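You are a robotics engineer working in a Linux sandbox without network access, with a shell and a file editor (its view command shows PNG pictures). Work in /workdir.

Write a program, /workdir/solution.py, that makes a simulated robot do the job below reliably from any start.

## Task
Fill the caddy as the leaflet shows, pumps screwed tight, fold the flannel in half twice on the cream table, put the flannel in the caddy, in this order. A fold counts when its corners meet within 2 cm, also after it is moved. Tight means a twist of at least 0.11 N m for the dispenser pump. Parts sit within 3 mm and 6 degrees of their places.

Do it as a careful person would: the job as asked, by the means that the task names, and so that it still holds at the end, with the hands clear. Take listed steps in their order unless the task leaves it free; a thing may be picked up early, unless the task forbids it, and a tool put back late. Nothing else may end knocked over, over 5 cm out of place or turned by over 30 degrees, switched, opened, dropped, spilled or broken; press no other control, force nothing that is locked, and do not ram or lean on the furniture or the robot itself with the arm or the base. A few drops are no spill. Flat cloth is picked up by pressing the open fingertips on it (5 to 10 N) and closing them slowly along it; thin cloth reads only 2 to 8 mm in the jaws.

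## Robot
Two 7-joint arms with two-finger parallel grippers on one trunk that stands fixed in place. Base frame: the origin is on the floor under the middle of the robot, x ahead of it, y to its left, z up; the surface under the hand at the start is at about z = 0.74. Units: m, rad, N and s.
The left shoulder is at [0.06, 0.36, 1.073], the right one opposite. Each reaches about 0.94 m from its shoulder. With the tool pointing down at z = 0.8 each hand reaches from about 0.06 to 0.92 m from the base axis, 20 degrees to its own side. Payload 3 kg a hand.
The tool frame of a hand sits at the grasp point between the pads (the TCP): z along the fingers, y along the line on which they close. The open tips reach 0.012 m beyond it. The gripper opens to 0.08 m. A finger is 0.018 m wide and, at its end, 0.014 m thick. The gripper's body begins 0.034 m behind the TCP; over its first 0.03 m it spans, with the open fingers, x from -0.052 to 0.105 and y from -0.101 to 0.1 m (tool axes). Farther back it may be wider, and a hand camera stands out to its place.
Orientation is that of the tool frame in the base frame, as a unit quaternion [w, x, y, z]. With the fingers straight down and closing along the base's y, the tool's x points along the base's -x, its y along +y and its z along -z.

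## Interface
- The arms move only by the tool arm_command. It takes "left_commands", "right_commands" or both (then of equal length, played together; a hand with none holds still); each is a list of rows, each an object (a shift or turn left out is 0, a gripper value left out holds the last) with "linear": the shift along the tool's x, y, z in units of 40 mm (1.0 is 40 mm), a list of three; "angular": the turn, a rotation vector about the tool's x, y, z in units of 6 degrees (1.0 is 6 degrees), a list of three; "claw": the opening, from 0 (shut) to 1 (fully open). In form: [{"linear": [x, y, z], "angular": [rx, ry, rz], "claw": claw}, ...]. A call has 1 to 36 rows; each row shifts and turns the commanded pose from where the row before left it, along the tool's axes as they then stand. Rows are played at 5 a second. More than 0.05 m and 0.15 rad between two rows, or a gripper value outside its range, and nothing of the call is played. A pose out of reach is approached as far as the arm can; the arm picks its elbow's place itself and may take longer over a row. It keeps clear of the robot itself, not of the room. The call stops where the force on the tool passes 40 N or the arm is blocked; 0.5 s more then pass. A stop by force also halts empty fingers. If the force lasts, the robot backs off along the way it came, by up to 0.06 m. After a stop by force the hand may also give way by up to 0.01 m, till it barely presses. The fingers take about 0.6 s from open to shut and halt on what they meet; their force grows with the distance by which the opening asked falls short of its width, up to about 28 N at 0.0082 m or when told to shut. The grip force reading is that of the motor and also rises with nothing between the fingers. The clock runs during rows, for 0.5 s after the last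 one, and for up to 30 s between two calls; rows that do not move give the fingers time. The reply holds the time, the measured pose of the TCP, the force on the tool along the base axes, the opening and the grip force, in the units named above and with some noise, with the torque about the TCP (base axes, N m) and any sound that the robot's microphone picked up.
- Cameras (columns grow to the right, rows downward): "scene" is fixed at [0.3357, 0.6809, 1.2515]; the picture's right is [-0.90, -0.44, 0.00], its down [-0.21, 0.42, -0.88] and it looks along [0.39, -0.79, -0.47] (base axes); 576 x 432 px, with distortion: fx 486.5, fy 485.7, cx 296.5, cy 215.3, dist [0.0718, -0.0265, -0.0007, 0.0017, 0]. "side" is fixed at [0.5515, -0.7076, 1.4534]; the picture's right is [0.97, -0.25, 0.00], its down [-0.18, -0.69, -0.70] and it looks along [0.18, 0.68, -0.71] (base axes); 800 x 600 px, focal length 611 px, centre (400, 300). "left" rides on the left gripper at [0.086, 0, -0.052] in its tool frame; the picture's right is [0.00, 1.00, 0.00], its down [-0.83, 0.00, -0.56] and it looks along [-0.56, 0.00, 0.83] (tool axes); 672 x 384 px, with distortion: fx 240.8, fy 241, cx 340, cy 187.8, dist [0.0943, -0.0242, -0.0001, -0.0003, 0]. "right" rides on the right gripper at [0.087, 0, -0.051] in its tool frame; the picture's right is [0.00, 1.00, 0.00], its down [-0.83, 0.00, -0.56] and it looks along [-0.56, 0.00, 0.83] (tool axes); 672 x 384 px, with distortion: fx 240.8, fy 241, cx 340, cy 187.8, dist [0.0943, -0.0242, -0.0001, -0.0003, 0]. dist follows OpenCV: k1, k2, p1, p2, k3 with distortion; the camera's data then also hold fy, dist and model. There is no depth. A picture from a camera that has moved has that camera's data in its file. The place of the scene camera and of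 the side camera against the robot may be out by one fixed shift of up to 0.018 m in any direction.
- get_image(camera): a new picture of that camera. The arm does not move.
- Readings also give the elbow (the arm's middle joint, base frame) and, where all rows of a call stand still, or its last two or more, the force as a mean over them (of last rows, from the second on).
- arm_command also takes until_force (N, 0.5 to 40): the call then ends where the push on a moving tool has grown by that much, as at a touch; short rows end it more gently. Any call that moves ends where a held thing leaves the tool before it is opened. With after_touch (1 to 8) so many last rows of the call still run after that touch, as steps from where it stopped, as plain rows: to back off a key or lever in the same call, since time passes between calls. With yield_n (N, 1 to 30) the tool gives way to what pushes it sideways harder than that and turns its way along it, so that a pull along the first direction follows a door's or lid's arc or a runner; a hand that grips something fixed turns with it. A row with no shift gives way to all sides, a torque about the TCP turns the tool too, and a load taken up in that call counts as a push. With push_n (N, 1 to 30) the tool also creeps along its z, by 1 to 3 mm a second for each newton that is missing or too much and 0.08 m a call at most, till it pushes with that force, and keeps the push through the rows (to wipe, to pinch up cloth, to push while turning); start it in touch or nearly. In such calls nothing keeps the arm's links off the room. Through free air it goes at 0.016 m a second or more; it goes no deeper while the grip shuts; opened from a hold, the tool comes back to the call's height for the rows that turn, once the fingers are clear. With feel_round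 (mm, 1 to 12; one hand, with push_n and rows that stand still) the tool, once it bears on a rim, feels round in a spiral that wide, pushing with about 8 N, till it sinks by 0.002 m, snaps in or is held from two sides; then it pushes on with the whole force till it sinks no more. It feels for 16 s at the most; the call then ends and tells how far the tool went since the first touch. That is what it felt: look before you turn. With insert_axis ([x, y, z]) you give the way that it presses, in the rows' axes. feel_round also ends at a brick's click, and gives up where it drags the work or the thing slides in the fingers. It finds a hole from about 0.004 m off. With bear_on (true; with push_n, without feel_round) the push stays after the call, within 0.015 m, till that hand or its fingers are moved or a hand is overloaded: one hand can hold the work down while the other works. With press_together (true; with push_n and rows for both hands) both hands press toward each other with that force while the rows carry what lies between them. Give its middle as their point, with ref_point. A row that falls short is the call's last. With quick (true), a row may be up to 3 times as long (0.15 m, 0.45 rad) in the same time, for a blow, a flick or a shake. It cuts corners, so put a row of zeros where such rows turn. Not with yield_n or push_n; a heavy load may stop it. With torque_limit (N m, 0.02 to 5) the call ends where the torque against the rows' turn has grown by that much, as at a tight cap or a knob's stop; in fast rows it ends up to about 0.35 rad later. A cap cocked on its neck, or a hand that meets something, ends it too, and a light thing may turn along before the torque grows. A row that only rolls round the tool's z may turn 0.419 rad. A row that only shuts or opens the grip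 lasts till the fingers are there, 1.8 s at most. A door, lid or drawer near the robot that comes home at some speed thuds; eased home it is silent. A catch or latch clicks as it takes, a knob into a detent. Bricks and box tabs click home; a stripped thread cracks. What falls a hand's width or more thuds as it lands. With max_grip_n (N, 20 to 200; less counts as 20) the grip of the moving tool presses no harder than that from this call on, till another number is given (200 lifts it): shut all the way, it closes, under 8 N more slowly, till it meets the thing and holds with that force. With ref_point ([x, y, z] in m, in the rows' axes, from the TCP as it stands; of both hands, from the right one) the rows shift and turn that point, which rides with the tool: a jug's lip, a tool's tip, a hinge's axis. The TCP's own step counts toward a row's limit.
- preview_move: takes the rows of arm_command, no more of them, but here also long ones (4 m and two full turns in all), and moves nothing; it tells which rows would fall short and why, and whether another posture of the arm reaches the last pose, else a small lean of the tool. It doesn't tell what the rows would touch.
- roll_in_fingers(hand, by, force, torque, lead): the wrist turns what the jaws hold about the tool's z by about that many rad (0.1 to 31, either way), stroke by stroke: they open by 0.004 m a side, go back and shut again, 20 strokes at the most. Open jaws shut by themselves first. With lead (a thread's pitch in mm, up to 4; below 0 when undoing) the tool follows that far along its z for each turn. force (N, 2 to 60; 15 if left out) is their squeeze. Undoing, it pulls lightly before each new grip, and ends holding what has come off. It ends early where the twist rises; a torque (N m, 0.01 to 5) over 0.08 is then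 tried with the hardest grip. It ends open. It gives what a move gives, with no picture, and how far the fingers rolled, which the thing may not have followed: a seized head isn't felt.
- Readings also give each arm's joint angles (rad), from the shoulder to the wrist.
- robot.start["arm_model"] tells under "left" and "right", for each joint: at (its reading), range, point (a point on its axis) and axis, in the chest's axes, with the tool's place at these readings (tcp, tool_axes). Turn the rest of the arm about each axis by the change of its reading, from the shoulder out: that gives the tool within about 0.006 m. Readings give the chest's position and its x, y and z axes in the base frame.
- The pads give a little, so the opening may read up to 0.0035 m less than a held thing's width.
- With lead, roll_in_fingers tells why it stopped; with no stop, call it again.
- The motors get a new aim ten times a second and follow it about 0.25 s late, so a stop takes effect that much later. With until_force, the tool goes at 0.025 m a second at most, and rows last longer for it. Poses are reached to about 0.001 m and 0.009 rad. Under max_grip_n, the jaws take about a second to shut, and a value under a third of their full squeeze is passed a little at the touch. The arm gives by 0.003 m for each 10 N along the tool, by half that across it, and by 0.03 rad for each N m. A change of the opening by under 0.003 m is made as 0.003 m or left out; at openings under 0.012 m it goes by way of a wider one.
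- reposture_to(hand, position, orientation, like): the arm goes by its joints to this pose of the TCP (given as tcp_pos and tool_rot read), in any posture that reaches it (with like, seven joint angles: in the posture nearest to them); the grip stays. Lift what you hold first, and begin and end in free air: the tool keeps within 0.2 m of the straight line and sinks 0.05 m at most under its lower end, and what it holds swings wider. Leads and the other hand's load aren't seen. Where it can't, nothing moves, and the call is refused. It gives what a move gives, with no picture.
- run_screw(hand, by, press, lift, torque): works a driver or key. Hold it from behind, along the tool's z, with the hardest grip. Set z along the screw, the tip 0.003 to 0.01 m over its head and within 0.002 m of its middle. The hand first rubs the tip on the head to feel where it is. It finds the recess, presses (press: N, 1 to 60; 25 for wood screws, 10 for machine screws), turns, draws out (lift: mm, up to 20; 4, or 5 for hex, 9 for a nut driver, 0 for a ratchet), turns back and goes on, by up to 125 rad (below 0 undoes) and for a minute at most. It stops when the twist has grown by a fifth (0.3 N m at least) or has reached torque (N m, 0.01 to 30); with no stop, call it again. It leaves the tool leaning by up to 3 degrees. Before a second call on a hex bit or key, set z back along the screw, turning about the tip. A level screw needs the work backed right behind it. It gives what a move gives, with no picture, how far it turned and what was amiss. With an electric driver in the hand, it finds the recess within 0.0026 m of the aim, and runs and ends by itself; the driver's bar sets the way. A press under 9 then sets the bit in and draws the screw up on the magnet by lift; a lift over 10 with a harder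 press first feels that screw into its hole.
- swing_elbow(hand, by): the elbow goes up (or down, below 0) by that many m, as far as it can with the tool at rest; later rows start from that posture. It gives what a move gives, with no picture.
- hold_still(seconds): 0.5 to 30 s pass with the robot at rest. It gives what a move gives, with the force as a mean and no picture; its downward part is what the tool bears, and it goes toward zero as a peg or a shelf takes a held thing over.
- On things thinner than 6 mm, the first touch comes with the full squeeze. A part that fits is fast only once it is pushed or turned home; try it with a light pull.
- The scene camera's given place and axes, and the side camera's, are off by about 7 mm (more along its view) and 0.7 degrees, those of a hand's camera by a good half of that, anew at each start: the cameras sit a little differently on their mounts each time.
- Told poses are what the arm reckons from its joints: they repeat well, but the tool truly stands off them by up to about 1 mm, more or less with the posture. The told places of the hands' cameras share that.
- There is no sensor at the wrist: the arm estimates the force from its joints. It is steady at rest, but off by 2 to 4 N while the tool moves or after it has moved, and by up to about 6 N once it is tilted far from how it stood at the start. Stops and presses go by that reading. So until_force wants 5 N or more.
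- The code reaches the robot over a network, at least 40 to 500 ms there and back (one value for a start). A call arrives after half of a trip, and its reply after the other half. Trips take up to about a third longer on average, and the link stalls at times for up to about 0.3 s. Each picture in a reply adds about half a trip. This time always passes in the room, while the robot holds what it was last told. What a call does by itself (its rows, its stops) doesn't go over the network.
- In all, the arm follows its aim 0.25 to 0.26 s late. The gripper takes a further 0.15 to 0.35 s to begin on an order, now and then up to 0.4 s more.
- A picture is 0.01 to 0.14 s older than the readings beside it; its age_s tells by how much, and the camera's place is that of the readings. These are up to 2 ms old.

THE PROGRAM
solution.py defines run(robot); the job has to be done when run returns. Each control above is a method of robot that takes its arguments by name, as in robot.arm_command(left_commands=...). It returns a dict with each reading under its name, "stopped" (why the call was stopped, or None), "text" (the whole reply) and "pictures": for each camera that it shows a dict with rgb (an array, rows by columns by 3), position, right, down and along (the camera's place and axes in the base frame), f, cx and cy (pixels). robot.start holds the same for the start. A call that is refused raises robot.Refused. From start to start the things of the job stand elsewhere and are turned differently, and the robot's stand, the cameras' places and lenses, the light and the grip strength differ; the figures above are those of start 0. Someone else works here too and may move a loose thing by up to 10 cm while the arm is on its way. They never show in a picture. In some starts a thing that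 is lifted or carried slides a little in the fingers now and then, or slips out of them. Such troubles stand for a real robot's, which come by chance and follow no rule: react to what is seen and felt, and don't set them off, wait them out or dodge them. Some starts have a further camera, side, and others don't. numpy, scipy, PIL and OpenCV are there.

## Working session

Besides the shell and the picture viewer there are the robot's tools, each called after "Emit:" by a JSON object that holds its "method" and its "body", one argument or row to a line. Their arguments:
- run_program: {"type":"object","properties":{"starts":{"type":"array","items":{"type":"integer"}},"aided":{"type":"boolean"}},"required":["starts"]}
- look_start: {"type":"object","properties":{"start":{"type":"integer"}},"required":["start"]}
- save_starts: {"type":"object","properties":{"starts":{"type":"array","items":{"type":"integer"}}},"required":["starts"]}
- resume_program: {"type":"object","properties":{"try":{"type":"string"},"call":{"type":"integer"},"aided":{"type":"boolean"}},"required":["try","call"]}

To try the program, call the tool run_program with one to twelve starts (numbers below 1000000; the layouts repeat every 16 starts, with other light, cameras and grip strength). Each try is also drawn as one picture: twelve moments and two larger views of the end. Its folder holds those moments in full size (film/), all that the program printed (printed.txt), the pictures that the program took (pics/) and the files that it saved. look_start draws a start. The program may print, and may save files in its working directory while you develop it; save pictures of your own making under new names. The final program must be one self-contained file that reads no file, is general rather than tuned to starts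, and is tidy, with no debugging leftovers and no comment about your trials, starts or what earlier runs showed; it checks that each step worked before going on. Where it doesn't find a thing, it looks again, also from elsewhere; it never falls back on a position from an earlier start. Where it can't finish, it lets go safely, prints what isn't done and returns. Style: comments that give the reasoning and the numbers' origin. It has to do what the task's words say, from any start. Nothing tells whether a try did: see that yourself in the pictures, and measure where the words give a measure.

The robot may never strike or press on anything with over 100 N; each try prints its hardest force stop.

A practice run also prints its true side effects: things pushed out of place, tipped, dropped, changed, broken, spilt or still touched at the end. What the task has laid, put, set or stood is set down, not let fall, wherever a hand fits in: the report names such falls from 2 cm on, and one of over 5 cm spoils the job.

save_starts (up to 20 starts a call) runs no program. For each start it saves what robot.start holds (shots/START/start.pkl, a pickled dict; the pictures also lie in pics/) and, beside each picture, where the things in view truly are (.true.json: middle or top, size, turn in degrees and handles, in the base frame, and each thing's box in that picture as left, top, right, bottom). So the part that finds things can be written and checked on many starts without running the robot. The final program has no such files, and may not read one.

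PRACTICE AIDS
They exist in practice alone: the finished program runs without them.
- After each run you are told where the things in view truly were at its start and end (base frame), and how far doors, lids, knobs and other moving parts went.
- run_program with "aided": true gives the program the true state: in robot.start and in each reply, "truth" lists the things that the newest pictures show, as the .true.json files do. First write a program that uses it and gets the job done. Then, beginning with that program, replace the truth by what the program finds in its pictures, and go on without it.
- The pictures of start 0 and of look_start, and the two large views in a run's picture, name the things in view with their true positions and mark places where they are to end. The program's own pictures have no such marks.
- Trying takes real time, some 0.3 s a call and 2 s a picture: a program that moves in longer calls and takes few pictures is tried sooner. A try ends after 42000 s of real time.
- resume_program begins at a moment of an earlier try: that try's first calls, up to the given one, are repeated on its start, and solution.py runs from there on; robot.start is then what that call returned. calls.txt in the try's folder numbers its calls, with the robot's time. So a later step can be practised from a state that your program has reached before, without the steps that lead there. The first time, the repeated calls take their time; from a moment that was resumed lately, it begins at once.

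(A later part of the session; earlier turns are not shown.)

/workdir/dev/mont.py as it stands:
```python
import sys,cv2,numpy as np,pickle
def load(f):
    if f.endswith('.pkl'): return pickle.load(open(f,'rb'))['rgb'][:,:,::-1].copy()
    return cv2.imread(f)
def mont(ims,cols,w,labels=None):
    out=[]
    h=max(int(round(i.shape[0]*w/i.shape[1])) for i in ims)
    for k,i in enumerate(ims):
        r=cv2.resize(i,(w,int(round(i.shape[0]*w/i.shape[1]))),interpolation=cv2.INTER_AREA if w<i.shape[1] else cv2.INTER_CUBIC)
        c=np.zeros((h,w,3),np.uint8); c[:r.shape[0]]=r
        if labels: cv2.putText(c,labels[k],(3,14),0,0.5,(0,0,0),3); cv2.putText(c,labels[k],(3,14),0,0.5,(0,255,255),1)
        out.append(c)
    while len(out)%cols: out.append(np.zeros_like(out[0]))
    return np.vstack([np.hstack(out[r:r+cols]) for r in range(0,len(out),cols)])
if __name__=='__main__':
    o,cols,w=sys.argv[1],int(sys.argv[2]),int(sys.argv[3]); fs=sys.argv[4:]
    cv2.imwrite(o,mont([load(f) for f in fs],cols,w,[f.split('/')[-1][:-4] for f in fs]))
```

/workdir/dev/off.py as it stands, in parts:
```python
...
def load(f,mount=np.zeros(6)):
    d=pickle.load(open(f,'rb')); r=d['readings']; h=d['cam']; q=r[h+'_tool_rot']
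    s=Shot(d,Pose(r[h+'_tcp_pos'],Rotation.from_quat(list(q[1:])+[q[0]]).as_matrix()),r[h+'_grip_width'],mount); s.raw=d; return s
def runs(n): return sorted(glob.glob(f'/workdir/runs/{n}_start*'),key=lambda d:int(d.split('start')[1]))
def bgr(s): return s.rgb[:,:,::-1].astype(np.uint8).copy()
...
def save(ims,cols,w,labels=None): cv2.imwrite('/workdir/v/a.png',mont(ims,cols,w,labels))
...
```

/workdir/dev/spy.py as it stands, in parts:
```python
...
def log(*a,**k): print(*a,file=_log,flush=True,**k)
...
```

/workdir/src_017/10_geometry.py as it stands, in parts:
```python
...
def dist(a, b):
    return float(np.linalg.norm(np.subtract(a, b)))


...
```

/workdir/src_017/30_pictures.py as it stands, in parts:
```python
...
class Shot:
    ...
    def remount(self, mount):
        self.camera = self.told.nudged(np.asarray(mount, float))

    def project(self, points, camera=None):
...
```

Emit:
{"method": "run_program", "body": {
  "starts": [0,4,5,16,20,21,32,36,37,48,52,53],
  "aided": true
}}

```text
start 0: the program ran to its end; ended at 227 s after 131 calls; force stops 0; side effects: none; picture: runs/018_start0/film.png
truly, at the start (base frame, m): caddy middle [0.823, -0.261, 0.755], turned -95.0 degrees; hand wash bottle middle [0.597, -0.214, 0.789], turned -89.0 degrees; hand lotion bottle middle [0.65, -0.313, 0.789], turned -86.0 degrees; soap bar middle [0.634, -0.119, 0.771], turned -3.0 degrees; dispenser pump middle [0.641, -0.386, 0.805], turned -90.0 degrees; dispenser pump middle [0.641, -0.446, 0.805], turned -90.0 degrees; flannel middle [0.765, 0.273, 0.761], its own corners [[0.864, 0.297, 0.744], [0.808, 0.173, 0.743], [0.818, 0.22, 0.769], [0.692, 0.39, 0.743]], 31% lying open; cream table top [0.915, -0.02, 0.74], turned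 -90.0 degrees; caddy top [0.82, -0.292, 0.746], turned -95.0 degrees; pump holder middle [0.648, -0.416, 0.777], turned -90.0 degrees
truly, at the end (base frame, m): caddy middle [0.823, -0.261, 0.755], turned -95.0 degrees; hand wash bottle middle [0.597, -0.214, 0.789], turned -89.0 degrees; hand lotion bottle middle [0.65, -0.313, 0.789], turned -86.0 degrees; soap bar middle [0.634, -0.119, 0.771], turned -3.0 degrees; dispenser pump middle [0.641, -0.386, 0.805], turned -90.0 degrees; dispenser pump middle [0.641, -0.446, 0.805], turned -90.0 degrees; flannel middle [0.68, 0.073, 0.753], its own corners [[0.609, 0.013, 0.753], [0.611, -0.009, 0.745], [0.632, -0.003, 0.743], [0.61, 0.068, 0.743]], 28% lying open; cream table top [0.915, -0.02, 0.74], turned -90.0 degrees; caddy top [0.82, -0.292, 0.746], turned -95.0 degrees; pump holder middle [0.648, -0.416, 0.777], turned -90.0 degrees
[20, 20, 21, 77]
2661 227.2

start 4: the program ran to its end; ended at 195 s after 114 calls; force stops 0; side effects: none; picture: runs/018_start4/film.png
truly, at the start (base frame, m): caddy middle [0.851, -0.329, 0.755], turned -92.0 degrees; hand wash bottle middle [0.633, -0.181, 0.789], turned -79.0 degrees; hand lotion bottle middle [0.636, -0.295, 0.789], turned -102.0 degrees; soap bar middle [0.705, -0.157, 0.771], turned 8.0 degrees; dispenser pump middle [0.639, -0.427, 0.805], turned -108.0 degrees; dispenser pump middle [0.62, -0.484, 0.805], turned -108.0 degrees; flannel middle [0.765, 0.273, 0.761], its own corners [[0.864, 0.296, 0.744], [0.808, 0.173, 0.743], [0.818, 0.22, 0.769], [0.692, 0.39, 0.743]], 31% lying open; cream table top [0.915, -0.02, 0.74], turned -90.0 degrees; caddy top [0.85, -0.36, 0.746], turned -92.0 degrees; pump holder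 middle [0.636, -0.457, 0.777], turned -108.0 degrees
truly, at the end (base frame, m): caddy middle [0.851, -0.329, 0.755], turned -92.0 degrees; hand wash bottle middle [0.633, -0.181, 0.789], turned -79.0 degrees; hand lotion bottle middle [0.636, -0.295, 0.789], turned -102.0 degrees; soap bar middle [0.705, -0.157, 0.771], turned 8.0 degrees; dispenser pump middle [0.639, -0.427, 0.805], turned -108.0 degrees; dispenser pump middle [0.62, -0.484, 0.805], turned -108.0 degrees; flannel middle [0.686, 0.077, 0.756], its own corners [[0.617, 0.014, 0.75], [0.62, -0.005, 0.743], [0.638, -0.001, 0.743], [0.677, 0.038, 0.743]], 28% lying open; cream table top [0.915, -0.02, 0.74], turned -90.0 degrees; caddy top [0.85, -0.36, 0.746], turned -92.0 degrees; pump holder middle [0.636, -0.457, 0.777], turned -108.0 degrees
[12, 30, 71]
2133 194.6

start 5: the program ran to its end; ended at 406 s after 203 calls; force stops 0; side effects: none; picture: runs/018_start5/film.png
truly, at the start (base frame, m): caddy middle [0.816, -0.211, 0.755], turned -87.0 degrees; hand wash bottle middle [0.613, -0.192, 0.789], turned -92.0 degrees; hand lotion bottle middle [0.647, -0.305, 0.789], turned -75.0 degrees; soap bar middle [0.597, -0.13, 0.771], turned 3.0 degrees; dispenser pump middle [0.677, -0.401, 0.805], turned -122.0 degrees; dispenser pump middle [0.645, -0.451, 0.805], turned -122.0 degrees; flannel middle [0.765, 0.273, 0.761], its own corners [[0.864, 0.296, 0.744], [0.808, 0.173, 0.743], [0.818, 0.22, 0.769], [0.692, 0.39, 0.743]], 31% lying open; cream table top [0.915, -0.02, 0.74], turned -90.0 degrees; caddy top [0.818, -0.242, 0.746], turned -87.0 degrees; pump holder middle [0.667, -0.43, 0.777], turned -122.0 degrees
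truly, at the end (base frame, m): caddy middle [0.816, -0.211, 0.755], turned -87.0 degrees; hand wash bottle middle [0.613, -0.192, 0.789], turned -92.0 degrees; hand lotion bottle middle [0.647, -0.305, 0.789], turned -75.0 degrees; soap bar middle [0.597, -0.13, 0.771], turned 3.0 degrees; dispenser pump middle [0.677, -0.401, 0.805], turned -122.0 degrees; dispenser pump middle [0.645, -0.451, 0.805], turned -122.0 degrees; flannel middle [0.674, 0.06, 0.752], its own corners [[0.608, 0.008, 0.763], [0.604, -0.007, 0.748], [0.618, -0.018, 0.743], [0.613, 0.005, 0.743]], 28% lying open; cream table top [0.915, -0.02, 0.74], turned -90.0 degrees; caddy top [0.818, -0.242, 0.746], turned -87.0 degrees; pump holder middle [0.667, -0.43, 0.777], turned -122.0 degrees
[13, 27, 22, 25, 27, 29, 29]
4925 405.4

start 16: the program ran to its end; ended at 200 s after 95 calls; force stops 0; side effects: none; picture: runs/018_start16/film.png
truly, at the start (base frame, m): caddy middle [0.823, -0.261, 0.755], turned -95.0 degrees; hand wash bottle middle [0.597, -0.214, 0.789], turned -89.0 degrees; hand lotion bottle middle [0.65, -0.313, 0.789], turned -86.0 degrees; soap bar middle [0.634, -0.119, 0.771], turned -3.0 degrees; dispenser pump middle [0.64, -0.386, 0.805], turned -90.0 degrees; dispenser pump middle [0.641, -0.446, 0.805], turned -90.0 degrees; flannel middle [0.765, 0.273, 0.761], its own corners [[0.864, 0.296, 0.744], [0.808, 0.173, 0.743], [0.818, 0.22, 0.769], [0.692, 0.39, 0.743]], 31% lying open; cream table top [0.915, -0.02, 0.74], turned -90.0 degrees; caddy top [0.82, -0.292, 0.746], turned -95.0 degrees; pump holder middle [0.648, -0.416, 0.777], turned -90.0 degrees
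truly, at the end (base frame, m): caddy middle [0.823, -0.261, 0.755], turned -95.0 degrees; hand wash bottle middle [0.597, -0.214, 0.789], turned -89.0 degrees; hand lotion bottle middle [0.65, -0.313, 0.789], turned -86.0 degrees; soap bar middle [0.634, -0.119, 0.771], turned -3.0 degrees; dispenser pump middle [0.64, -0.386, 0.805], turned -90.0 degrees; dispenser pump middle [0.641, -0.446, 0.805], turned -90.0 degrees; flannel middle [0.686, 0.077, 0.753], its own corners [[0.607, 0.021, 0.754], [0.609, 0.005, 0.749], [0.622, 0.007, 0.743], [0.622, 0.092, 0.743]], 31% lying open; cream table top [0.915, -0.02, 0.74], turned -90.0 degrees; caddy top [0.82, -0.292, 0.746], turned -95.0 degrees; pump holder middle [0.648, -0.416, 0.777], turned -90.0 degrees
[13, 88]
2008 200.1

start 20: the program ran to its end; ended at 403 s after 203 calls; force stops 1, the hardest at 40 N; side effects: none; picture: runs/018_start20/film.png
truly, at the start (base frame, m): caddy middle [0.851, -0.329, 0.755], turned -92.0 degrees; hand wash bottle middle [0.633, -0.181, 0.789], turned -79.0 degrees; hand lotion bottle middle [0.636, -0.295, 0.789], turned -102.0 degrees; soap bar middle [0.705, -0.157, 0.771], turned 8.0 degrees; dispenser pump middle [0.639, -0.427, 0.805], turned -108.0 degrees; dispenser pump middle [0.62, -0.484, 0.805], turned -108.0 degrees; flannel middle [0.765, 0.273, 0.761], its own corners [[0.864, 0.296, 0.744], [0.808, 0.173, 0.743], [0.818, 0.22, 0.769], [0.692, 0.39, 0.743]], 31% lying open; cream table top [0.915, -0.02, 0.74], turned -90.0 degrees; caddy top [0.85, -0.36, 0.746], turned -92.0 degrees; pump holder middle [0.636, -0.457, 0.777], turned -108.0 degrees
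truly, at the end (base frame, m): caddy middle [0.851, -0.329, 0.755], turned -92.0 degrees; hand wash bottle middle [0.633, -0.181, 0.789], turned -79.0 degrees; hand lotion bottle middle [0.636, -0.295, 0.789], turned -102.0 degrees; soap bar middle [0.705, -0.157, 0.771], turned 8.0 degrees; dispenser pump middle [0.639, -0.427, 0.805], turned -108.0 degrees; dispenser pump middle [0.62, -0.484, 0.805], turned -108.0 degrees; flannel middle [0.68, 0.07, 0.752], its own corners [[0.613, 0.018, 0.763], [0.616, 0.001, 0.743], [0.627, 0.004, 0.743], [0.611, 0.022, 0.743]], 28% lying open; cream table top [0.915, -0.02, 0.74], turned -90.0 degrees; caddy top [0.85, -0.36, 0.746], turned -92.0 degrees; pump holder middle [0.636, -0.457, 0.777], turned -108.0 degrees
[11, 23, 29, 30, 26, 25, 24]
4799 403.1

start 21: the program ran to its end; ended at 276 s after 149 calls; force stops 0; side effects: none; picture: runs/018_start21/film.png
truly, at the start (base frame, m): caddy middle [0.816, -0.211, 0.755], turned -87.0 degrees; hand wash bottle middle [0.613, -0.192, 0.789], turned -92.0 degrees; hand lotion bottle middle [0.647, -0.305, 0.789], turned -75.0 degrees; soap bar middle [0.597, -0.13, 0.771], turned 3.0 degrees; dispenser pump middle [0.677, -0.401, 0.805], turned -122.0 degrees; dispenser pump middle [0.645, -0.451, 0.805], turned -122.0 degrees; flannel middle [0.765, 0.273, 0.761], its own corners [[0.864, 0.296, 0.744], [0.808, 0.173, 0.743], [0.818, 0.22, 0.769], [0.692, 0.39, 0.743]], 31% lying open; cream table top [0.915, -0.02, 0.74], turned -90.0 degrees; caddy top [0.818, -0.242, 0.746], turned -87.0 degrees; pump holder middle [0.667, -0.43, 0.777], turned -122.0 degrees
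truly, at the end (base frame, m): caddy middle [0.816, -0.211, 0.755], turned -87.0 degrees; hand wash bottle middle [0.613, -0.192, 0.789], turned -92.0 degrees; hand lotion bottle middle [0.647, -0.305, 0.789], turned -75.0 degrees; soap bar middle [0.597, -0.13, 0.771], turned 3.0 degrees; dispenser pump middle [0.677, -0.401, 0.805], turned -122.0 degrees; dispenser pump middle [0.645, -0.451, 0.805], turned -122.0 degrees; flannel middle [0.686, 0.074, 0.755], its own corners [[0.618, 0.01, 0.757], [0.617, -0.01, 0.748], [0.632, -0.003, 0.743], [0.685, 0.05, 0.743]], 30% lying open; cream table top [0.915, -0.02, 0.74], turned -90.0 degrees; caddy top [0.818, -0.242, 0.746], turned -87.0 degrees; pump holder middle [0.667, -0.43, 0.777], turned -122.0 degrees
[14, 23, 25, 40, 91]
3300 275.6

start 32: the program ran to its end; ended at 343 s after 167 calls; force stops 0; side effects: none; picture: runs/018_start32/film.png
truly, at the start (base frame, m): caddy middle [0.823, -0.261, 0.755], turned -95.0 degrees; hand wash bottle middle [0.597, -0.214, 0.789], turned -89.0 degrees; hand lotion bottle middle [0.65, -0.313, 0.789], turned -86.0 degrees; soap bar middle [0.634, -0.119, 0.771], turned -3.0 degrees; dispenser pump middle [0.64, -0.386, 0.805], turned -90.0 degrees; dispenser pump middle [0.641, -0.446, 0.805], turned -90.0 degrees; flannel middle [0.765, 0.273, 0.761], its own corners [[0.864, 0.296, 0.744], [0.808, 0.173, 0.743], [0.818, 0.22, 0.769], [0.692, 0.39, 0.743]], 31% lying open; cream table top [0.915, -0.02, 0.74], turned -90.0 degrees; caddy top [0.82, -0.292, 0.746], turned -95.0 degrees; pump holder middle [0.648, -0.416, 0.777], turned -90.0 degrees
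truly, at the end (base frame, m): caddy middle [0.823, -0.261, 0.755], turned -95.0 degrees; hand wash bottle middle [0.597, -0.214, 0.789], turned -89.0 degrees; hand lotion bottle middle [0.65, -0.313, 0.789], turned -86.0 degrees; soap bar middle [0.634, -0.119, 0.771], turned -3.0 degrees; dispenser pump middle [0.64, -0.386, 0.805], turned -90.0 degrees; dispenser pump middle [0.641, -0.446, 0.805], turned -90.0 degrees; flannel middle [0.686, 0.074, 0.754], its own corners [[0.609, 0.012, 0.753], [0.617, -0.012, 0.743], [0.636, -0.011, 0.743], [0.66, 0.045, 0.742]], 29% lying open; cream table top [0.915, -0.02, 0.74], turned -90.0 degrees; caddy top [0.82, -0.292, 0.746], turned -95.0 degrees; pump holder middle [0.648, -0.416, 0.777], turned -90.0 degrees
[13, 20, 20, 18, 20, 71]
4340 343.1

start 36: the program ran to its end; ended at 358 s after 185 calls; force stops 0; side effects: none; picture: runs/018_start36/film.png
truly, at the start (base frame, m): caddy middle [0.851, -0.329, 0.755], turned -92.0 degrees; hand wash bottle middle [0.633, -0.181, 0.789], turned -79.0 degrees; hand lotion bottle middle [0.636, -0.295, 0.789], turned -102.0 degrees; soap bar middle [0.705, -0.157, 0.771], turned 8.0 degrees; dispenser pump middle [0.639, -0.427, 0.805], turned -108.0 degrees; dispenser pump middle [0.62, -0.484, 0.805], turned -108.0 degrees; flannel middle [0.765, 0.273, 0.761], its own corners [[0.864, 0.296, 0.744], [0.808, 0.173, 0.743], [0.818, 0.22, 0.769], [0.692, 0.39, 0.743]], 31% lying open; cream table top [0.915, -0.02, 0.74], turned -90.0 degrees; caddy top [0.85, -0.36, 0.746], turned -92.0 degrees; pump holder middle [0.636, -0.457, 0.777], turned -108.0 degrees
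truly, at the end (base frame, m): caddy middle [0.851, -0.329, 0.755], turned -92.0 degrees; hand wash bottle middle [0.633, -0.181, 0.789], turned -79.0 degrees; hand lotion bottle middle [0.636, -0.295, 0.789], turned -102.0 degrees; soap bar middle [0.705, -0.157, 0.771], turned 8.0 degrees; dispenser pump middle [0.639, -0.427, 0.805], turned -108.0 degrees; dispenser pump middle [0.62, -0.484, 0.805], turned -108.0 degrees; flannel middle [0.679, 0.063, 0.755], its own corners [[0.613, 0.004, 0.758], [0.618, 0.002, 0.743], [0.63, 0.003, 0.743], [0.656, 0.065, 0.742]], 26% lying open; cream table top [0.915, -0.02, 0.74], turned -90.0 degrees; caddy top [0.85, -0.36, 0.746], turned -92.0 degrees; pump holder middle [0.636, -0.457, 0.777], turned -108.0 degrees
[13, 31, 28, 33, 28, 29, 75]
4462 358.1

start 37: the program ran to its end; ended at 175 s after 95 calls; force stops 0; side effects: none; picture: runs/018_start37/film.png
truly, at the start (base frame, m): caddy middle [0.816, -0.211, 0.755], turned -87.0 degrees; hand wash bottle middle [0.613, -0.192, 0.789], turned -92.0 degrees; hand lotion bottle middle [0.647, -0.305, 0.789], turned -75.0 degrees; soap bar middle [0.597, -0.13, 0.771], turned 3.0 degrees; dispenser pump middle [0.677, -0.401, 0.805], turned -122.0 degrees; dispenser pump middle [0.645, -0.451, 0.805], turned -122.0 degrees; flannel middle [0.765, 0.273, 0.761], its own corners [[0.864, 0.296, 0.744], [0.808, 0.173, 0.743], [0.818, 0.22, 0.769], [0.692, 0.39, 0.743]], 31% lying open; cream table top [0.915, -0.02, 0.74], turned -90.0 degrees; caddy top [0.818, -0.242, 0.746], turned -87.0 degrees; pump holder middle [0.667, -0.43, 0.777], turned -122.0 degrees
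truly, at the end (base frame, m): caddy middle [0.816, -0.211, 0.755], turned -87.0 degrees; hand wash bottle middle [0.613, -0.192, 0.789], turned -92.0 degrees; hand lotion bottle middle [0.647, -0.305, 0.789], turned -75.0 degrees; soap bar middle [0.597, -0.13, 0.771], turned 3.0 degrees; dispenser pump middle [0.677, -0.401, 0.805], turned -122.0 degrees; dispenser pump middle [0.645, -0.451, 0.805], turned -122.0 degrees; flannel middle [0.688, 0.058, 0.755], its own corners [[0.617, 0.009, 0.772], [0.622, -0.009, 0.763], [0.634, -0.002, 0.743], [0.676, 0.048, 0.742]], 27% lying open; cream table top [0.915, -0.02, 0.74], turned -90.0 degrees; caddy top [0.818, -0.242, 0.746], turned -87.0 degrees; pump holder middle [0.667, -0.43, 0.777], turned -122.0 degrees
[16, 79]
1979 174.8

start 48: the program ran to its end; ended at 221 s after 113 calls; force stops 0; side effects: none; picture: runs/018_start48/film.png
truly, at the start (base frame, m): caddy middle [0.823, -0.261, 0.755], turned -95.0 degrees; hand wash bottle middle [0.597, -0.214, 0.789], turned -89.0 degrees; hand lotion bottle middle [0.65, -0.313, 0.789], turned -86.0 degrees; soap bar middle [0.634, -0.119, 0.771], turned -3.0 degrees; dispenser pump middle [0.64, -0.386, 0.805], turned -90.0 degrees; dispenser pump middle [0.641, -0.446, 0.805], turned -90.0 degrees; flannel middle [0.765, 0.273, 0.761], its own corners [[0.864, 0.296, 0.744], [0.808, 0.173, 0.743], [0.818, 0.22, 0.769], [0.692, 0.39, 0.743]], 31% lying open; cream table top [0.915, -0.02, 0.74], turned -90.0 degrees; caddy top [0.82, -0.292, 0.746], turned -95.0 degrees; pump holder middle [0.648, -0.416, 0.777], turned -90.0 degrees
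truly, at the end (base frame, m): caddy middle [0.823, -0.261, 0.755], turned -95.0 degrees; hand wash bottle middle [0.597, -0.214, 0.789], turned -89.0 degrees; hand lotion bottle middle [0.65, -0.313, 0.789], turned -86.0 degrees; soap bar middle [0.634, -0.119, 0.771], turned -3.0 degrees; dispenser pump middle [0.64, -0.386, 0.805], turned -90.0 degrees; dispenser pump middle [0.641, -0.446, 0.805], turned -90.0 degrees; flannel middle [0.68, 0.065, 0.753], its own corners [[0.607, 0.013, 0.757], [0.608, 0.004, 0.748], [0.612, 0.005, 0.743], [0.659, 0.065, 0.743]], 27% lying open; cream table top [0.915, -0.02, 0.74], turned -90.0 degrees; caddy top [0.82, -0.292, 0.746], turned -95.0 degrees; pump holder middle [0.648, -0.416, 0.777], turned -90.0 degrees
[15, 18, 80]
2575 221.2

start 52: the program ran to its end; ended at 339 s after 202 calls; force stops 0; side effects: none; picture: runs/018_start52/film.png
truly, at the start (base frame, m): caddy middle [0.851, -0.329, 0.755], turned -92.0 degrees; hand wash bottle middle [0.633, -0.181, 0.789], turned -79.0 degrees; hand lotion bottle middle [0.636, -0.295, 0.789], turned -102.0 degrees; soap bar middle [0.705, -0.157, 0.771], turned 8.0 degrees; dispenser pump middle [0.639, -0.427, 0.805], turned -108.0 degrees; dispenser pump middle [0.62, -0.484, 0.805], turned -108.0 degrees; flannel middle [0.765, 0.273, 0.761], its own corners [[0.864, 0.296, 0.744], [0.808, 0.173, 0.743], [0.818, 0.22, 0.769], [0.692, 0.39, 0.743]], 31% lying open; cream table top [0.915, -0.02, 0.74], turned -90.0 degrees; caddy top [0.85, -0.36, 0.746], turned -92.0 degrees; pump holder middle [0.636, -0.457, 0.777], turned -108.0 degrees
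truly, at the end (base frame, m): caddy middle [0.851, -0.329, 0.755], turned -92.0 degrees; hand wash bottle middle [0.633, -0.181, 0.789], turned -79.0 degrees; hand lotion bottle middle [0.636, -0.295, 0.789], turned -102.0 degrees; soap bar middle [0.705, -0.157, 0.771], turned 8.0 degrees; dispenser pump middle [0.639, -0.427, 0.805], turned -108.0 degrees; dispenser pump middle [0.62, -0.484, 0.805], turned -108.0 degrees; flannel middle [0.677, 0.065, 0.752], its own corners [[0.619, 0.009, 0.761], [0.619, -0.011, 0.75], [0.637, -0.02, 0.743], [0.617, -0.002, 0.743]], 28% lying open; cream table top [0.915, -0.02, 0.74], turned -90.0 degrees; caddy top [0.85, -0.36, 0.746], turned -92.0 degrees; pump holder middle [0.636, -0.457, 0.777], turned -108.0 degrees
[16, 18, 18, 25, 35, 34, 34]
4091 339.1

start 53: the program ran to its end; ended at 459 s after 203 calls; force stops 0; side effects: none; picture: runs/018_start53/film.png
truly, at the start (base frame, m): caddy middle [0.816, -0.211, 0.755], turned -87.0 degrees; hand wash bottle middle [0.613, -0.192, 0.789], turned -92.0 degrees; hand lotion bottle middle [0.647, -0.305, 0.789], turned -75.0 degrees; soap bar middle [0.597, -0.13, 0.771], turned 3.0 degrees; dispenser pump middle [0.677, -0.401, 0.805], turned -122.0 degrees; dispenser pump middle [0.645, -0.451, 0.805], turned -122.0 degrees; flannel middle [0.765, 0.273, 0.761], its own corners [[0.864, 0.296, 0.744], [0.808, 0.173, 0.743], [0.818, 0.22, 0.769], [0.692, 0.39, 0.743]], 31% lying open; cream table top [0.915, -0.02, 0.74], turned -90.0 degrees; caddy top [0.818, -0.242, 0.746], turned -87.0 degrees; pump holder middle [0.667, -0.43, 0.777], turned -122.0 degrees
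truly, at the end (base frame, m): caddy middle [0.816, -0.211, 0.755], turned -87.0 degrees; hand wash bottle middle [0.613, -0.192, 0.789], turned -92.0 degrees; hand lotion bottle middle [0.647, -0.305, 0.789], turned -75.0 degrees; soap bar middle [0.597, -0.13, 0.771], turned 3.0 degrees; dispenser pump middle [0.677, -0.401, 0.805], turned -122.0 degrees; dispenser pump middle [0.645, -0.451, 0.805], turned -122.0 degrees; flannel middle [0.674, 0.065, 0.752], its own corners [[0.61, 0.005, 0.76], [0.618, -0.015, 0.743], [0.647, -0.015, 0.744], [0.622, -0.003, 0.744]], 28% lying open; cream table top [0.915, -0.02, 0.74], turned -90.0 degrees; caddy top [0.818, -0.242, 0.746], turned -87.0 degrees; pump holder middle [0.667, -0.43, 0.777], turned -122.0 degrees
[21, 24, 29, 28, 36, 41, 43]
5319 458.3
```

```bash
cd /workdir; cat > /tmp/t3.py <<'E'
import re,glob,sys,numpy as np,collections
D=collections.defaultdict(list)
for d in sorted(glob.glob('/workdir/runs/%s_start*'%sys.argv[1]),key=lambda d:int(d.split('start')[1])):
    prev=None; w=None
    for l in open(d+'/log.txt'):
        if l.startswith('  pinched'): w=l.split()[1]
        m=re.match(r'STATE (\S+) (\[\[.*?\]\]) z (\[.*?\]) gap (\d+) yaw (\S+)',l)
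        if m:
            q=np.array(eval(m[2])); name=m[1].split('_')[-1]
            f=lambda q:' |'.join('%4d%4d'%tuple(r) for r in q)
            D[name].append(f"{d.split('start')[1]:>3} {m[1][:2]} "+(f(q) if prev is None else f(prev)+' d '+f(q-prev))+f" z{m[3]} gap {m[4]} yaw {m[5]} w {w}")
            prev=q
for k,v in D.items(): print(k); print('\n'.join(v))
E
./py /tmp/t3.py 018; grep -h "hanging\|pinched" runs/018_start5/log.txt | head -4 | cut -c1-400
```

```text
fold
  0 fo    0  -7 |  -5 -19 |   6 -13 z[23, 9, 3] gap 20 yaw -3 w None
  4 fo    3   0 |   1 -11 |   5 -11 z[21, 15, 4] gap 12 yaw -0 w None
  5 fo    3   2 |   0 -11 |   2 -10 z[24, 13, 4] gap 13 yaw -2 w None
 16 fo    2  -4 |   0 -13 |   5 -12 z[22, 14, 5] gap 13 yaw -2 w None
 20 fo    3  -1 |   0 -11 |   3 -11 z[22, 15, 3] gap 11 yaw -2 w None
 21 fo    2  -3 |  -1 -11 |   4 -13 z[20, 12, 4] gap 14 yaw -0 w None
 32 fo    1  -3 |  -2 -13 |   3 -12 z[19, 13, 5] gap 13 yaw -1 w None
 36 fo    1   0 |   1 -11 |   4 -12 z[21, 14, 5] gap 13 yaw 0 w None
 37 fo    3  -7 |   3 -14 |   8 -14 z[22, 13, 5] gap 16 yaw -1 w None
 48 fo    3  -4 |   0 -12 |   7 -13 z[20, 13, 5] gap 15 yaw -1 w None
 52 fo   -1  -4 |   1 -15 |   8 -14 z[22, 13, 5] gap 16 yaw -3 w None
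 53 fo   15   7 |   1  -8 |   9 -13 z[24, 16, 4] gap 21 yaw 0 w None
n7lo
  0 t0    0  -7 |  -5 -19 |   6 -13 d   -3   0 |   1   1 |   8   1 z[16, 2, 2] gap 20 yaw -2 w 0.0147
  5 t4   -1   7 |  -1 -11 |   8 -18 d   -2   0 |  -3  -1 |  -2  -2 z[20, 7, 0] gap 29 yaw 3 w 0.0135
 20 t2   -5  12 |  -7  -4 |  12 -11 d  -19   0 | -14   2 | -14   2 z[19, 2, 4] gap 30 yaw 0 w 0.0145
 21 t1    4  -1 |  -1 -11 |  18 -14 d    0   2 |   2  -1 |   2  -2 z[22, 10, 2] gap 25 yaw -3 w 0.0144
 32 t0    1  -3 |  -2 -13 |   3 -12 d    1  -2 |  -1  -2 |  11  -2 z[22, 7, 3] gap 20 yaw 3 w 0.0137
 36 t1    7  -3 |   5 -16 |  25 -19 d  -25   4 | -23   5 | -22   2 z[23, 3, 2] gap 28 yaw 4 w 0.0142
 52 t4   -9  17 |  -7  -6 |  10 -14 d    4  -1 |  -2   3 |   2   0 z[16, 6, 2] gap 34 yaw -0 w 0.0134
 53 t5  -10  16 |  -5   4 |  19 -14 d   -1  -5 |  -1 -13 |   3  -2 z[16, -1, -1] gap 43 yaw 6 w 0.0138
n7hi
  0 t1   -3  -7 |  -4 -18 |  14 -12 d   -7   5 |  -8   3 |  -5   2 z[16, 3, 2] gap 21 yaw -5 w 0.0147
  4 t0    3   0 |   1 -11 |   5 -11 d    8  -4 |   8  -6 |  18  -7 z[17, 8, 0] gap 30 yaw -9 w 0.0152
  5 t5   -3   7 |  -4 -12 |   6 -20 d   -2   1 |  -5   4 |   0   1 z[19, 6, 0] gap 29 yaw -3 w 0.015
 20 t3  -24  12 | -21  -2 |  -2  -9 d   21  -8 |  17 -11 |  17  -6 z[19, 9, 3] gap 26 yaw -3 w 0.0147
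 21 t2    4   1 |   1 -12 |  20 -16 d   13 -10 |  13  -9 |  12  -8 z[20, 6, 0] gap 40 yaw -9 w 0.014
 36 t0    1   0 |   1 -11 |   4 -12 d    6  -3 |   4  -5 |  21  -7 z[19, 8, 1] gap 31 yaw -8 w 0.0139
 52 t3   -1   4 |   4 -17 |  11 -17 d   -8  13 | -11  11 |  -1   3 z[16, 7, 1] gap 35 yaw -3 w 0.0137
 53 t4   -2  11 |   4 -11 |  19 -18 d   -8   5 |  -9  15 |   0   4 z[21, 4, 0] gap 41 yaw 5 w 0.013
r7lo
  0 t2  -10  -2 | -12 -15 |   9 -10 d   11 -53 |  16 -62 |  16 -60 z[10, 2, 0] gap 77 yaw -2 w 0.0099
  4 t1   11  -4 |   9 -17 |  23 -18 d  -71 -21 | -65 -27 | -61 -22 z[7, 0, 0] gap 71 yaw -1 w 0.0104
  5 t0    3   2 |   0 -11 |   2 -10 d   -3  13 |   1   5 |   4  -1 z[21, 15, 0] gap 27 yaw -0 w 0.0135
 20 t4   -3   4 |  -4 -13 |  15 -15 d    5   3 |   6  -2 |  -1   1 z[20, 9, 4] gap 25 yaw -3 w 0.013
 21 t3   17  -9 |  14 -21 |  32 -24 d  -83 -33 | -80 -41 | -84 -30 z[14, 5, 0] gap 91 yaw -1 w 0.0105
 32 t4   -7  -7 |  -8 -16 |  11 -12 d  -41 -30 | -30 -44 | -30 -46 z[11, 1, 1] gap 71 yaw -5 w 0.0096
 36 t5    0  -7 |   5 -17 |  21 -19 d  -37 -58 | -37 -49 | -41 -45 z[16, 1, 1] gap 75 yaw -5 w 0.0107
 37 t0    3  -7 |   3 -14 |   8 -14 d  -60 -34 | -55 -45 | -48 -38 z[30, 21, 1] gap 79 yaw -2 w 0.013
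 48 t1    4  -8 |   4 -16 |  12 -14 d  -49 -50 | -47 -51 | -51 -51 z[14, 5, 0] gap 80 yaw -7 w 0.011
 52 t2    1  -5 |   1 -16 |  12 -14 d   -2   9 |   3  -1 |  -1  -3 z[18, 7, 1] gap 25 yaw -3 w 0.0126
 53 t3   -2  11 |  -3   1 |  16  -9 d    0   0 |   7 -12 |   3  -9 z[19, -1, -1] gap 36 yaw -3 w 0.0124
diag
  5 t1    0  15 |   1  -6 |   6 -11 d    8 -10 |   9  -8 |   7  -5 z[23, 12, 2] gap 22 yaw -1 w 0.0115
 16 t0    2  -4 |   0 -13 |   5 -12 d    3 -68 |  12 -74 |  19 -70 z[11, 6, 0] gap 88 yaw -16 w 0.0078
 20 t5    2   7 |   2 -15 |  14 -14 d    0  -8 |   6  -2 |   4  -2 z[22, 1, 2] gap 24 yaw 0 w 0.0097
 32 t3   -8   3 | -14  -6 |   5  -8 d    1 -10 |   6 -10 |   6  -4 z[19, 5, 6] gap 20 yaw 4 w 0.0085
 36 t4   -5  -2 |  -7 -14 |  15 -22 d    5  -5 |  12  -3 |   6   3 z[14, 0, 0] gap 29 yaw 13 w 0.0108
 48 t0    3  -4 |   0 -12 |   7 -13 d    1  -4 |   4  -4 |   5  -1 z[18, 7, 2] gap 18 yaw 4 w 0.0103
 52 t1   -5   1 |  -9 -10 |   7 -12 d    6  -6 |  10  -6 |   5  -2 z[17, 6, 3] gap 18 yaw 8 w 0.0092
 53 t2   -5  14 | -14  -2 |   9 -11 d    3  -3 |  11   3 |   7   2 z[22, 5, 4] gap 28 yaw 9 w 0.01
n7drag
  5 t2    8   5 |  10 -14 |  13 -16 d  -10   0 | -12   1 |  -9  -3 z[20, 7, 0] gap 25 yaw -1 w 0.0135
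 20 t0    3  -1 |   0 -11 |   3 -11 d  -11  11 | -11   8 |   4   2 z[20, 10, 3] gap 23 yaw -3 w 0.0143
 32 t2    1   0 |  -2 -11 |  16 -12 d   -9   3 | -12   5 | -11   4 z[20, 7, 3] gap 18 yaw -4 w 0.0133
 36 t3  -18   9 | -16  -6 |   5 -13 d   13 -11 |   9  -8 |  10  -9 z[21, 4, 0] gap 28 yaw 0 w 0.0174
 52 t0   -1  -4 |   1 -15 |   8 -14 d   -4   5 | -10   5 |  -1   2 z[18, 10, 4] gap 18 yaw -10 w 0.0126
 53 t1   16   1 |  -4 -11 |  14 -13 d  -21  13 | -10   9 |  -5   2 z[19, 7, 4] gap 29 yaw -1 w 0.0128
n7op
  5 t3   -2   5 |  -2 -13 |   4 -19 d    1   2 |   1   2 |   4   1 z[20, 7, 0] gap 27 yaw -0 w 0.0135
 20 t1   -8  10 | -11  -3 |   7  -9 d    3   2 |   4  -1 |   5  -2 z[19, 9, 4] gap 29 yaw -0 w 0.0143
 21 t0    2  -3 |  -1 -11 |   4 -13 d    2   2 |   0   0 |  14  -1 z[19, 10, 4] gap 23 yaw -2 w 0.0148
 32 t1    2  -5 |  -3 -15 |  14 -14 d   -1   5 |   1   4 |   2   2 z[20, 8, 4] gap 20 yaw -4 w 0.0135
 36 t2  -18   1 | -18 -11 |   3 -17 d    0   8 |   2   5 |   2   4 z[29, 3, 5] gap 33 yaw -2 w 0.0151
 52 t5   -5  16 |  -9  -3 |  12 -14 d    8  -3 |   8  -3 |   7  -3 z[17, 7, 0] gap 34 yaw 3 w 0.0128
 53 t0   15   7 |   1  -8 |   9 -13 d    1  -6 |  -5  -3 |   5   0 z[23, 5, 2] gap 24 yaw 7 w 0.0093
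s2
  5 s2   -5   8 |  -9  -8 |   6 -19 d    0   0 |   1   0 |   0   1 z[19, 6, 0] gap 28 yaw -1 w 0.015
 53 s2  -11  11 |  -6  -9 |  22 -16 d   -1   1 |   0   0 |   0   0 z[15, -1, -1] gap 44 yaw 8 w 0.0138
jog
  5 jo   -5   8 |  -8  -8 |   6 -18 d    0  -5 |  -1  -4 |  -1  -5 z[20, 5, 0] gap 28 yaw -1 w 0.015
 20 jo    3  -1 |   8 -18 |  18 -16 d   -1  -3 |  -3  -3 |  -2  -2 z[20, 0, 0] gap 24 yaw 0 w 0.0097
 52 jo    2  13 |  -1  -7 |  19 -17 d    1  -2 |   2  -2 |  -1  -3 z[18, 7, 0] gap 34 yaw 6 w 0.0128
 53 jo  -12  12 |  -6  -9 |  22 -16 d    1  -2 |   0  -2 |   1   1 z[16, -1, 0] gap 42 yaw 8 w 0.0138
s1
 20 s1    2  -1 |   8 -17 |  18 -16 d    1   0 |   0  -1 |   0   0 z[20, 1, 1] gap 23 yaw 2 w 0.0097
 52 s1    3  13 |  -1  -6 |  19 -17 d   -1   0 |   0  -1 |   0   0 z[17, 7, 0] gap 34 yaw 6 w 0.0128
  pinched 0.0135 {'name': 'flannel', 'centre': [0.675, 0.068, 0.762], 'corners': [[0.749, 0.12, 0.755], [0.621, 0.141, 0.751], [0.622, 0.01, 0.783], [0.721, 0.012, 0.771]], 'top_z': 0.815, 'own_corners': [[0.608, 0.042, 0.808], [0.622, 0.01, 0.783], [0.622, 0.016, 0.766], [0.62, 0.018, 0.755]], 'lies_open': 0.2}
  hanging 0.0132 [0.6839 0.1471 0.9   ] {'name': 'flannel', 'centre': [0.685, 0.149, 0.866], 'corners': [[0.738, 0.118, 0.901], [0.758, 0.172, 0.834], [0.622, 0.166, 0.878], [0.628, 0.113, 0.903]], 'top_z': 0.942, 'own_corners': [[0.613, 0.153, 0.926], [0.628, 0.113, 0.903], [0.632, 0.116, 0.887], [0.628, 0.118, 0.878]], 'lies_open': 0.1}
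  pinched 0.0115 {'name': 'flannel', 'centre': [0.685, 0.058, 0.757], 'corners': [[0.756, 0.112, 0.748], [0.629, 0.136, 0.743], [0.644, 0.021, 0.803], [0.746, -0.017, 0.743]], 'top_z': 0.803, 'own_corners': [[0.658, 0.05, 0.803], [0.644, 0.021, 0.803], [0.66, 0.028, 0.765], [0.651, 0.038, 0.761]], 'lies_open': 0.22}
  hanging 0.0112 [0.745  0.1298 0.9397] {'name': 'flannel', 'centre': [0.748, 0.137, 0.887], 'corners': [[0.821, 0.088, 0.912], [0.692, 0.205, 0.879], [0.674, 0.185, 0.871], [0.762, 0.053, 0.882]], 'top_z': 0.968, 'own_corners': [[0.735, 0.145, 0.968], [0.723, 0.117, 0.963], [0.745, 0.127, 0.929], [0.736, 0.138, 0.925]], 'lies_open': 0.15}
```

```bash
cd /workdir; cat > /tmp/v2.py <<'E'
from off import *
import re
ims=[];lab=[]
for k,tags in eval(sys.argv[2]):
    d=f'runs/{sys.argv[1]}_start{k}'; m=pickle.load(open(d+'/mounts.pkl','rb'))
    for t in tags:
        f=glob.glob(d+f'/shot_{t}.pkl')[0]; s=load(f); s.remount(m[s.raw['cam']]); S=3
        im=cv2.resize(bgr(s),None,fx=S,fy=S,interpolation=cv2.INTER_CUBIC)
        tr=s.raw['readings'].get('truth'); 
        if s.raw['cam']=='right': im=im[0:384*S,100*S:580*S]
        else:
            c=(s.project(np.array([0.68,0.07,0.76]))*S).astype(int); im=im[max(c[1]-220,0):c[1]+220,c[0]-275:c[0]+275]
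        ims.append(im); lab.append(f'{k} {t}')
save(ims,int(sys.argv[3]) if len(sys.argv)>3 else 5,380,lab)
E
./py /tmp/v2.py 018 "[(32,['t0p','t0h','t0l','t0o','t0_*']),(48,['t0p','t0h','t0l','t0o','t0_*']),(5,['t0p','t0h','t0l','t0o','t0_*'])]"; grep -h "  pressed" runs/018*/log.txt
```

```text
  pressed [-1.  -2.2  1.7] 0.7604
  pressed cloth [[0.618, 0.021, 0.766], [0.621, 0.002, 0.745], [0.631, 0.004, 0.746], [0.614, 0.02, 0.743]] open 0.28 top 0.781 #189 t=375.3
  pressed [ 0.9 -0.8  1.6] 0.7567
  pressed cloth [[0.609, 0.021, 0.762], [0.604, 0.004, 0.75], [0.618, -0.007, 0.743], [0.613, 0.012, 0.743]] open 0.28 top 0.778 #189 t=376.5
  pressed [ 1.  -1.1  1.1] 0.7601
  pressed cloth [[0.617, 0.018, 0.763], [0.614, -0.003, 0.751], [0.635, -0.012, 0.743], [0.615, 0.004, 0.743]] open 0.26 top 0.781 #188 t=315.5
  pressed [ 1.  -0.1  1.9] 0.7569
  pressed cloth [[0.612, 0.019, 0.766], [0.618, -0.005, 0.743], [0.646, -0.008, 0.743], [0.623, 0.005, 0.745]] open 0.28 top 0.779 #189 t=425.6
```

View /workdir/v/a.png

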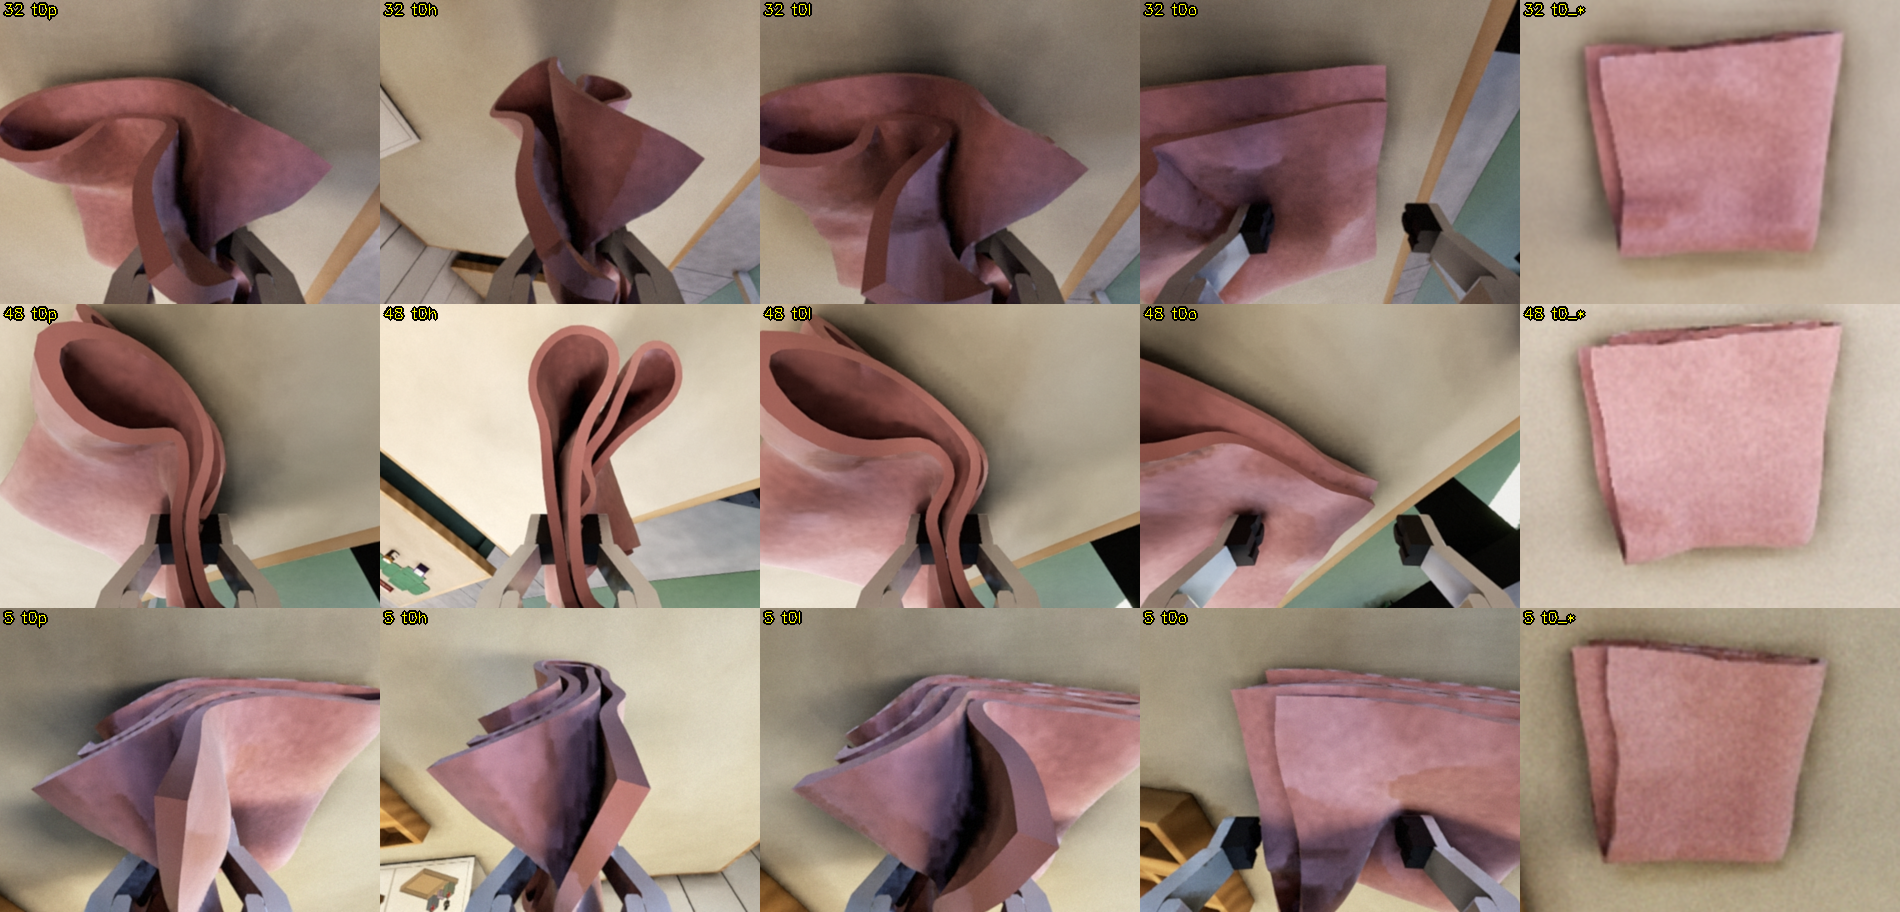

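```bash
cd /workdir; cat > /tmp/t4.py <<'E'
from off import *
for d in runs(sys.argv[1]):
    out=[]
    for f in sorted(glob.glob(d+'/shot_[0-9]*.pkl')):
        r=pickle.load(open(f,'rb')); t=r['readings'].get('truth'); t=t['things'] if isinstance(t,dict) else t
        t=[x for x in t if x['name']=='flannel']
        if t: out.append((os.path.basename(f)[5:8],r['cam'][0],np.array(t[0]['own_corners']),t[0]['lies_open'],np.array(r['readings'][r['cam']+'_tcp_pos'])))
    c=out[-1][2]; order=[1,0,3,2] if c[0,2]<c[1,2] else [0,1,2,3]
    s=d.split('start')[1].rjust(3)+' n%d '%len(out)
    f=lambda v:'(%3d%4d)'%tuple(np.round(v[:2]*1000))
    for tag,cam,c,op,p in out[-4:]:
        c=c[order]
        if op>0.45 and dist(c[0],c[3])>0.2: s+=' | T-B left'+f(c[1]-c[0])+' right'+f(c[2]-c[3])
        else: s+=' | '+''.join(f(c[i]-c[3]) for i in range(3))
    print(s)
E
./py /tmp/t4.py 018
```

```text
  0 n23  | T-B left( -7 -14) right(  6 -11) | T-B left( -7 -14) right(  6 -11) | ( 15  66)(  4  16)(  5 -12) | (  0  -7)( -6 -19)(  5 -13)
  4 n23  | T-B left( -4 -13) right(  6 -11) | T-B left( -4 -13) right(  6 -11) | ( 20  76)(  3  29)(  6 -12) | (  3   0)(  1 -11)(  5 -11)
  5 n23  | T-B left( -5 -12) right(  2 -10) | T-B left( -5 -12) right(  2 -10) | ( 13  68)(  1  30)(  2 -10) | (  3   2)(  0 -11)(  2 -10)
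 16 n23  | T-B left( -5 -13) right(  6 -12) | T-B left( -5 -13) right(  6 -12) | ( 19  65)(  4  26)(  6 -13) | (  2  -4)(  0 -13)(  5 -12)
 20 n23  | T-B left( -6 -17) right(  5 -10) | T-B left( -6 -17) right(  5 -10) | ( 15  70)(  2  28)(  5 -11) | (  3  -1)(  0 -11)(  3 -11)
 21 n23  | T-B left( -4 -16) right(  5 -13) | T-B left( -4 -16) right(  5 -13) | ( 14  67)(  2  29)(  5 -12) | (  2  -3)( -1 -11)(  4 -13)
 32 n23  | T-B left( -4 -16) right(  4 -12) | T-B left( -4 -16) right(  4 -12) | ( 18  69)(  3  33)(  4 -11) | (  1  -3)( -2 -13)(  3 -12)
 36 n23  | T-B left( -3 -12) right(  5 -12) | T-B left( -3 -12) right(  5 -12) | ( 20  74)(  3  30)(  5 -13) | (  1   0)(  1 -11)(  4 -12)
 37 n23  | T-B left( -5 -19) right( 10 -14) | T-B left( -5 -19) right( 10 -14) | ( 19  60)(  8  24)( 10 -14) | (  3  -7)(  3 -14)(  8 -14)
 48 n23  | T-B left( -5 -17) right(  8 -13) | T-B left( -5 -17) right(  8 -13) | ( 16  67)(  5  21)(  8 -12) | (  3  -4)(  0 -12)(  7 -13)
 52 n23  | T-B left( -3 -16) right(  9 -14) | T-B left( -3 -16) right(  9 -14) | ( 20  70)(  7  29)(  9 -14) | ( -1  -4)(  0 -15)(  7 -14)
 53 n23  | T-B left( -5 -20) right( 10 -12) | T-B left( -5 -20) right( 10 -12) | ( 23  44)( 16  27)( 10 -12) | ( 15   7)(  1  -8)(  9 -13)
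```

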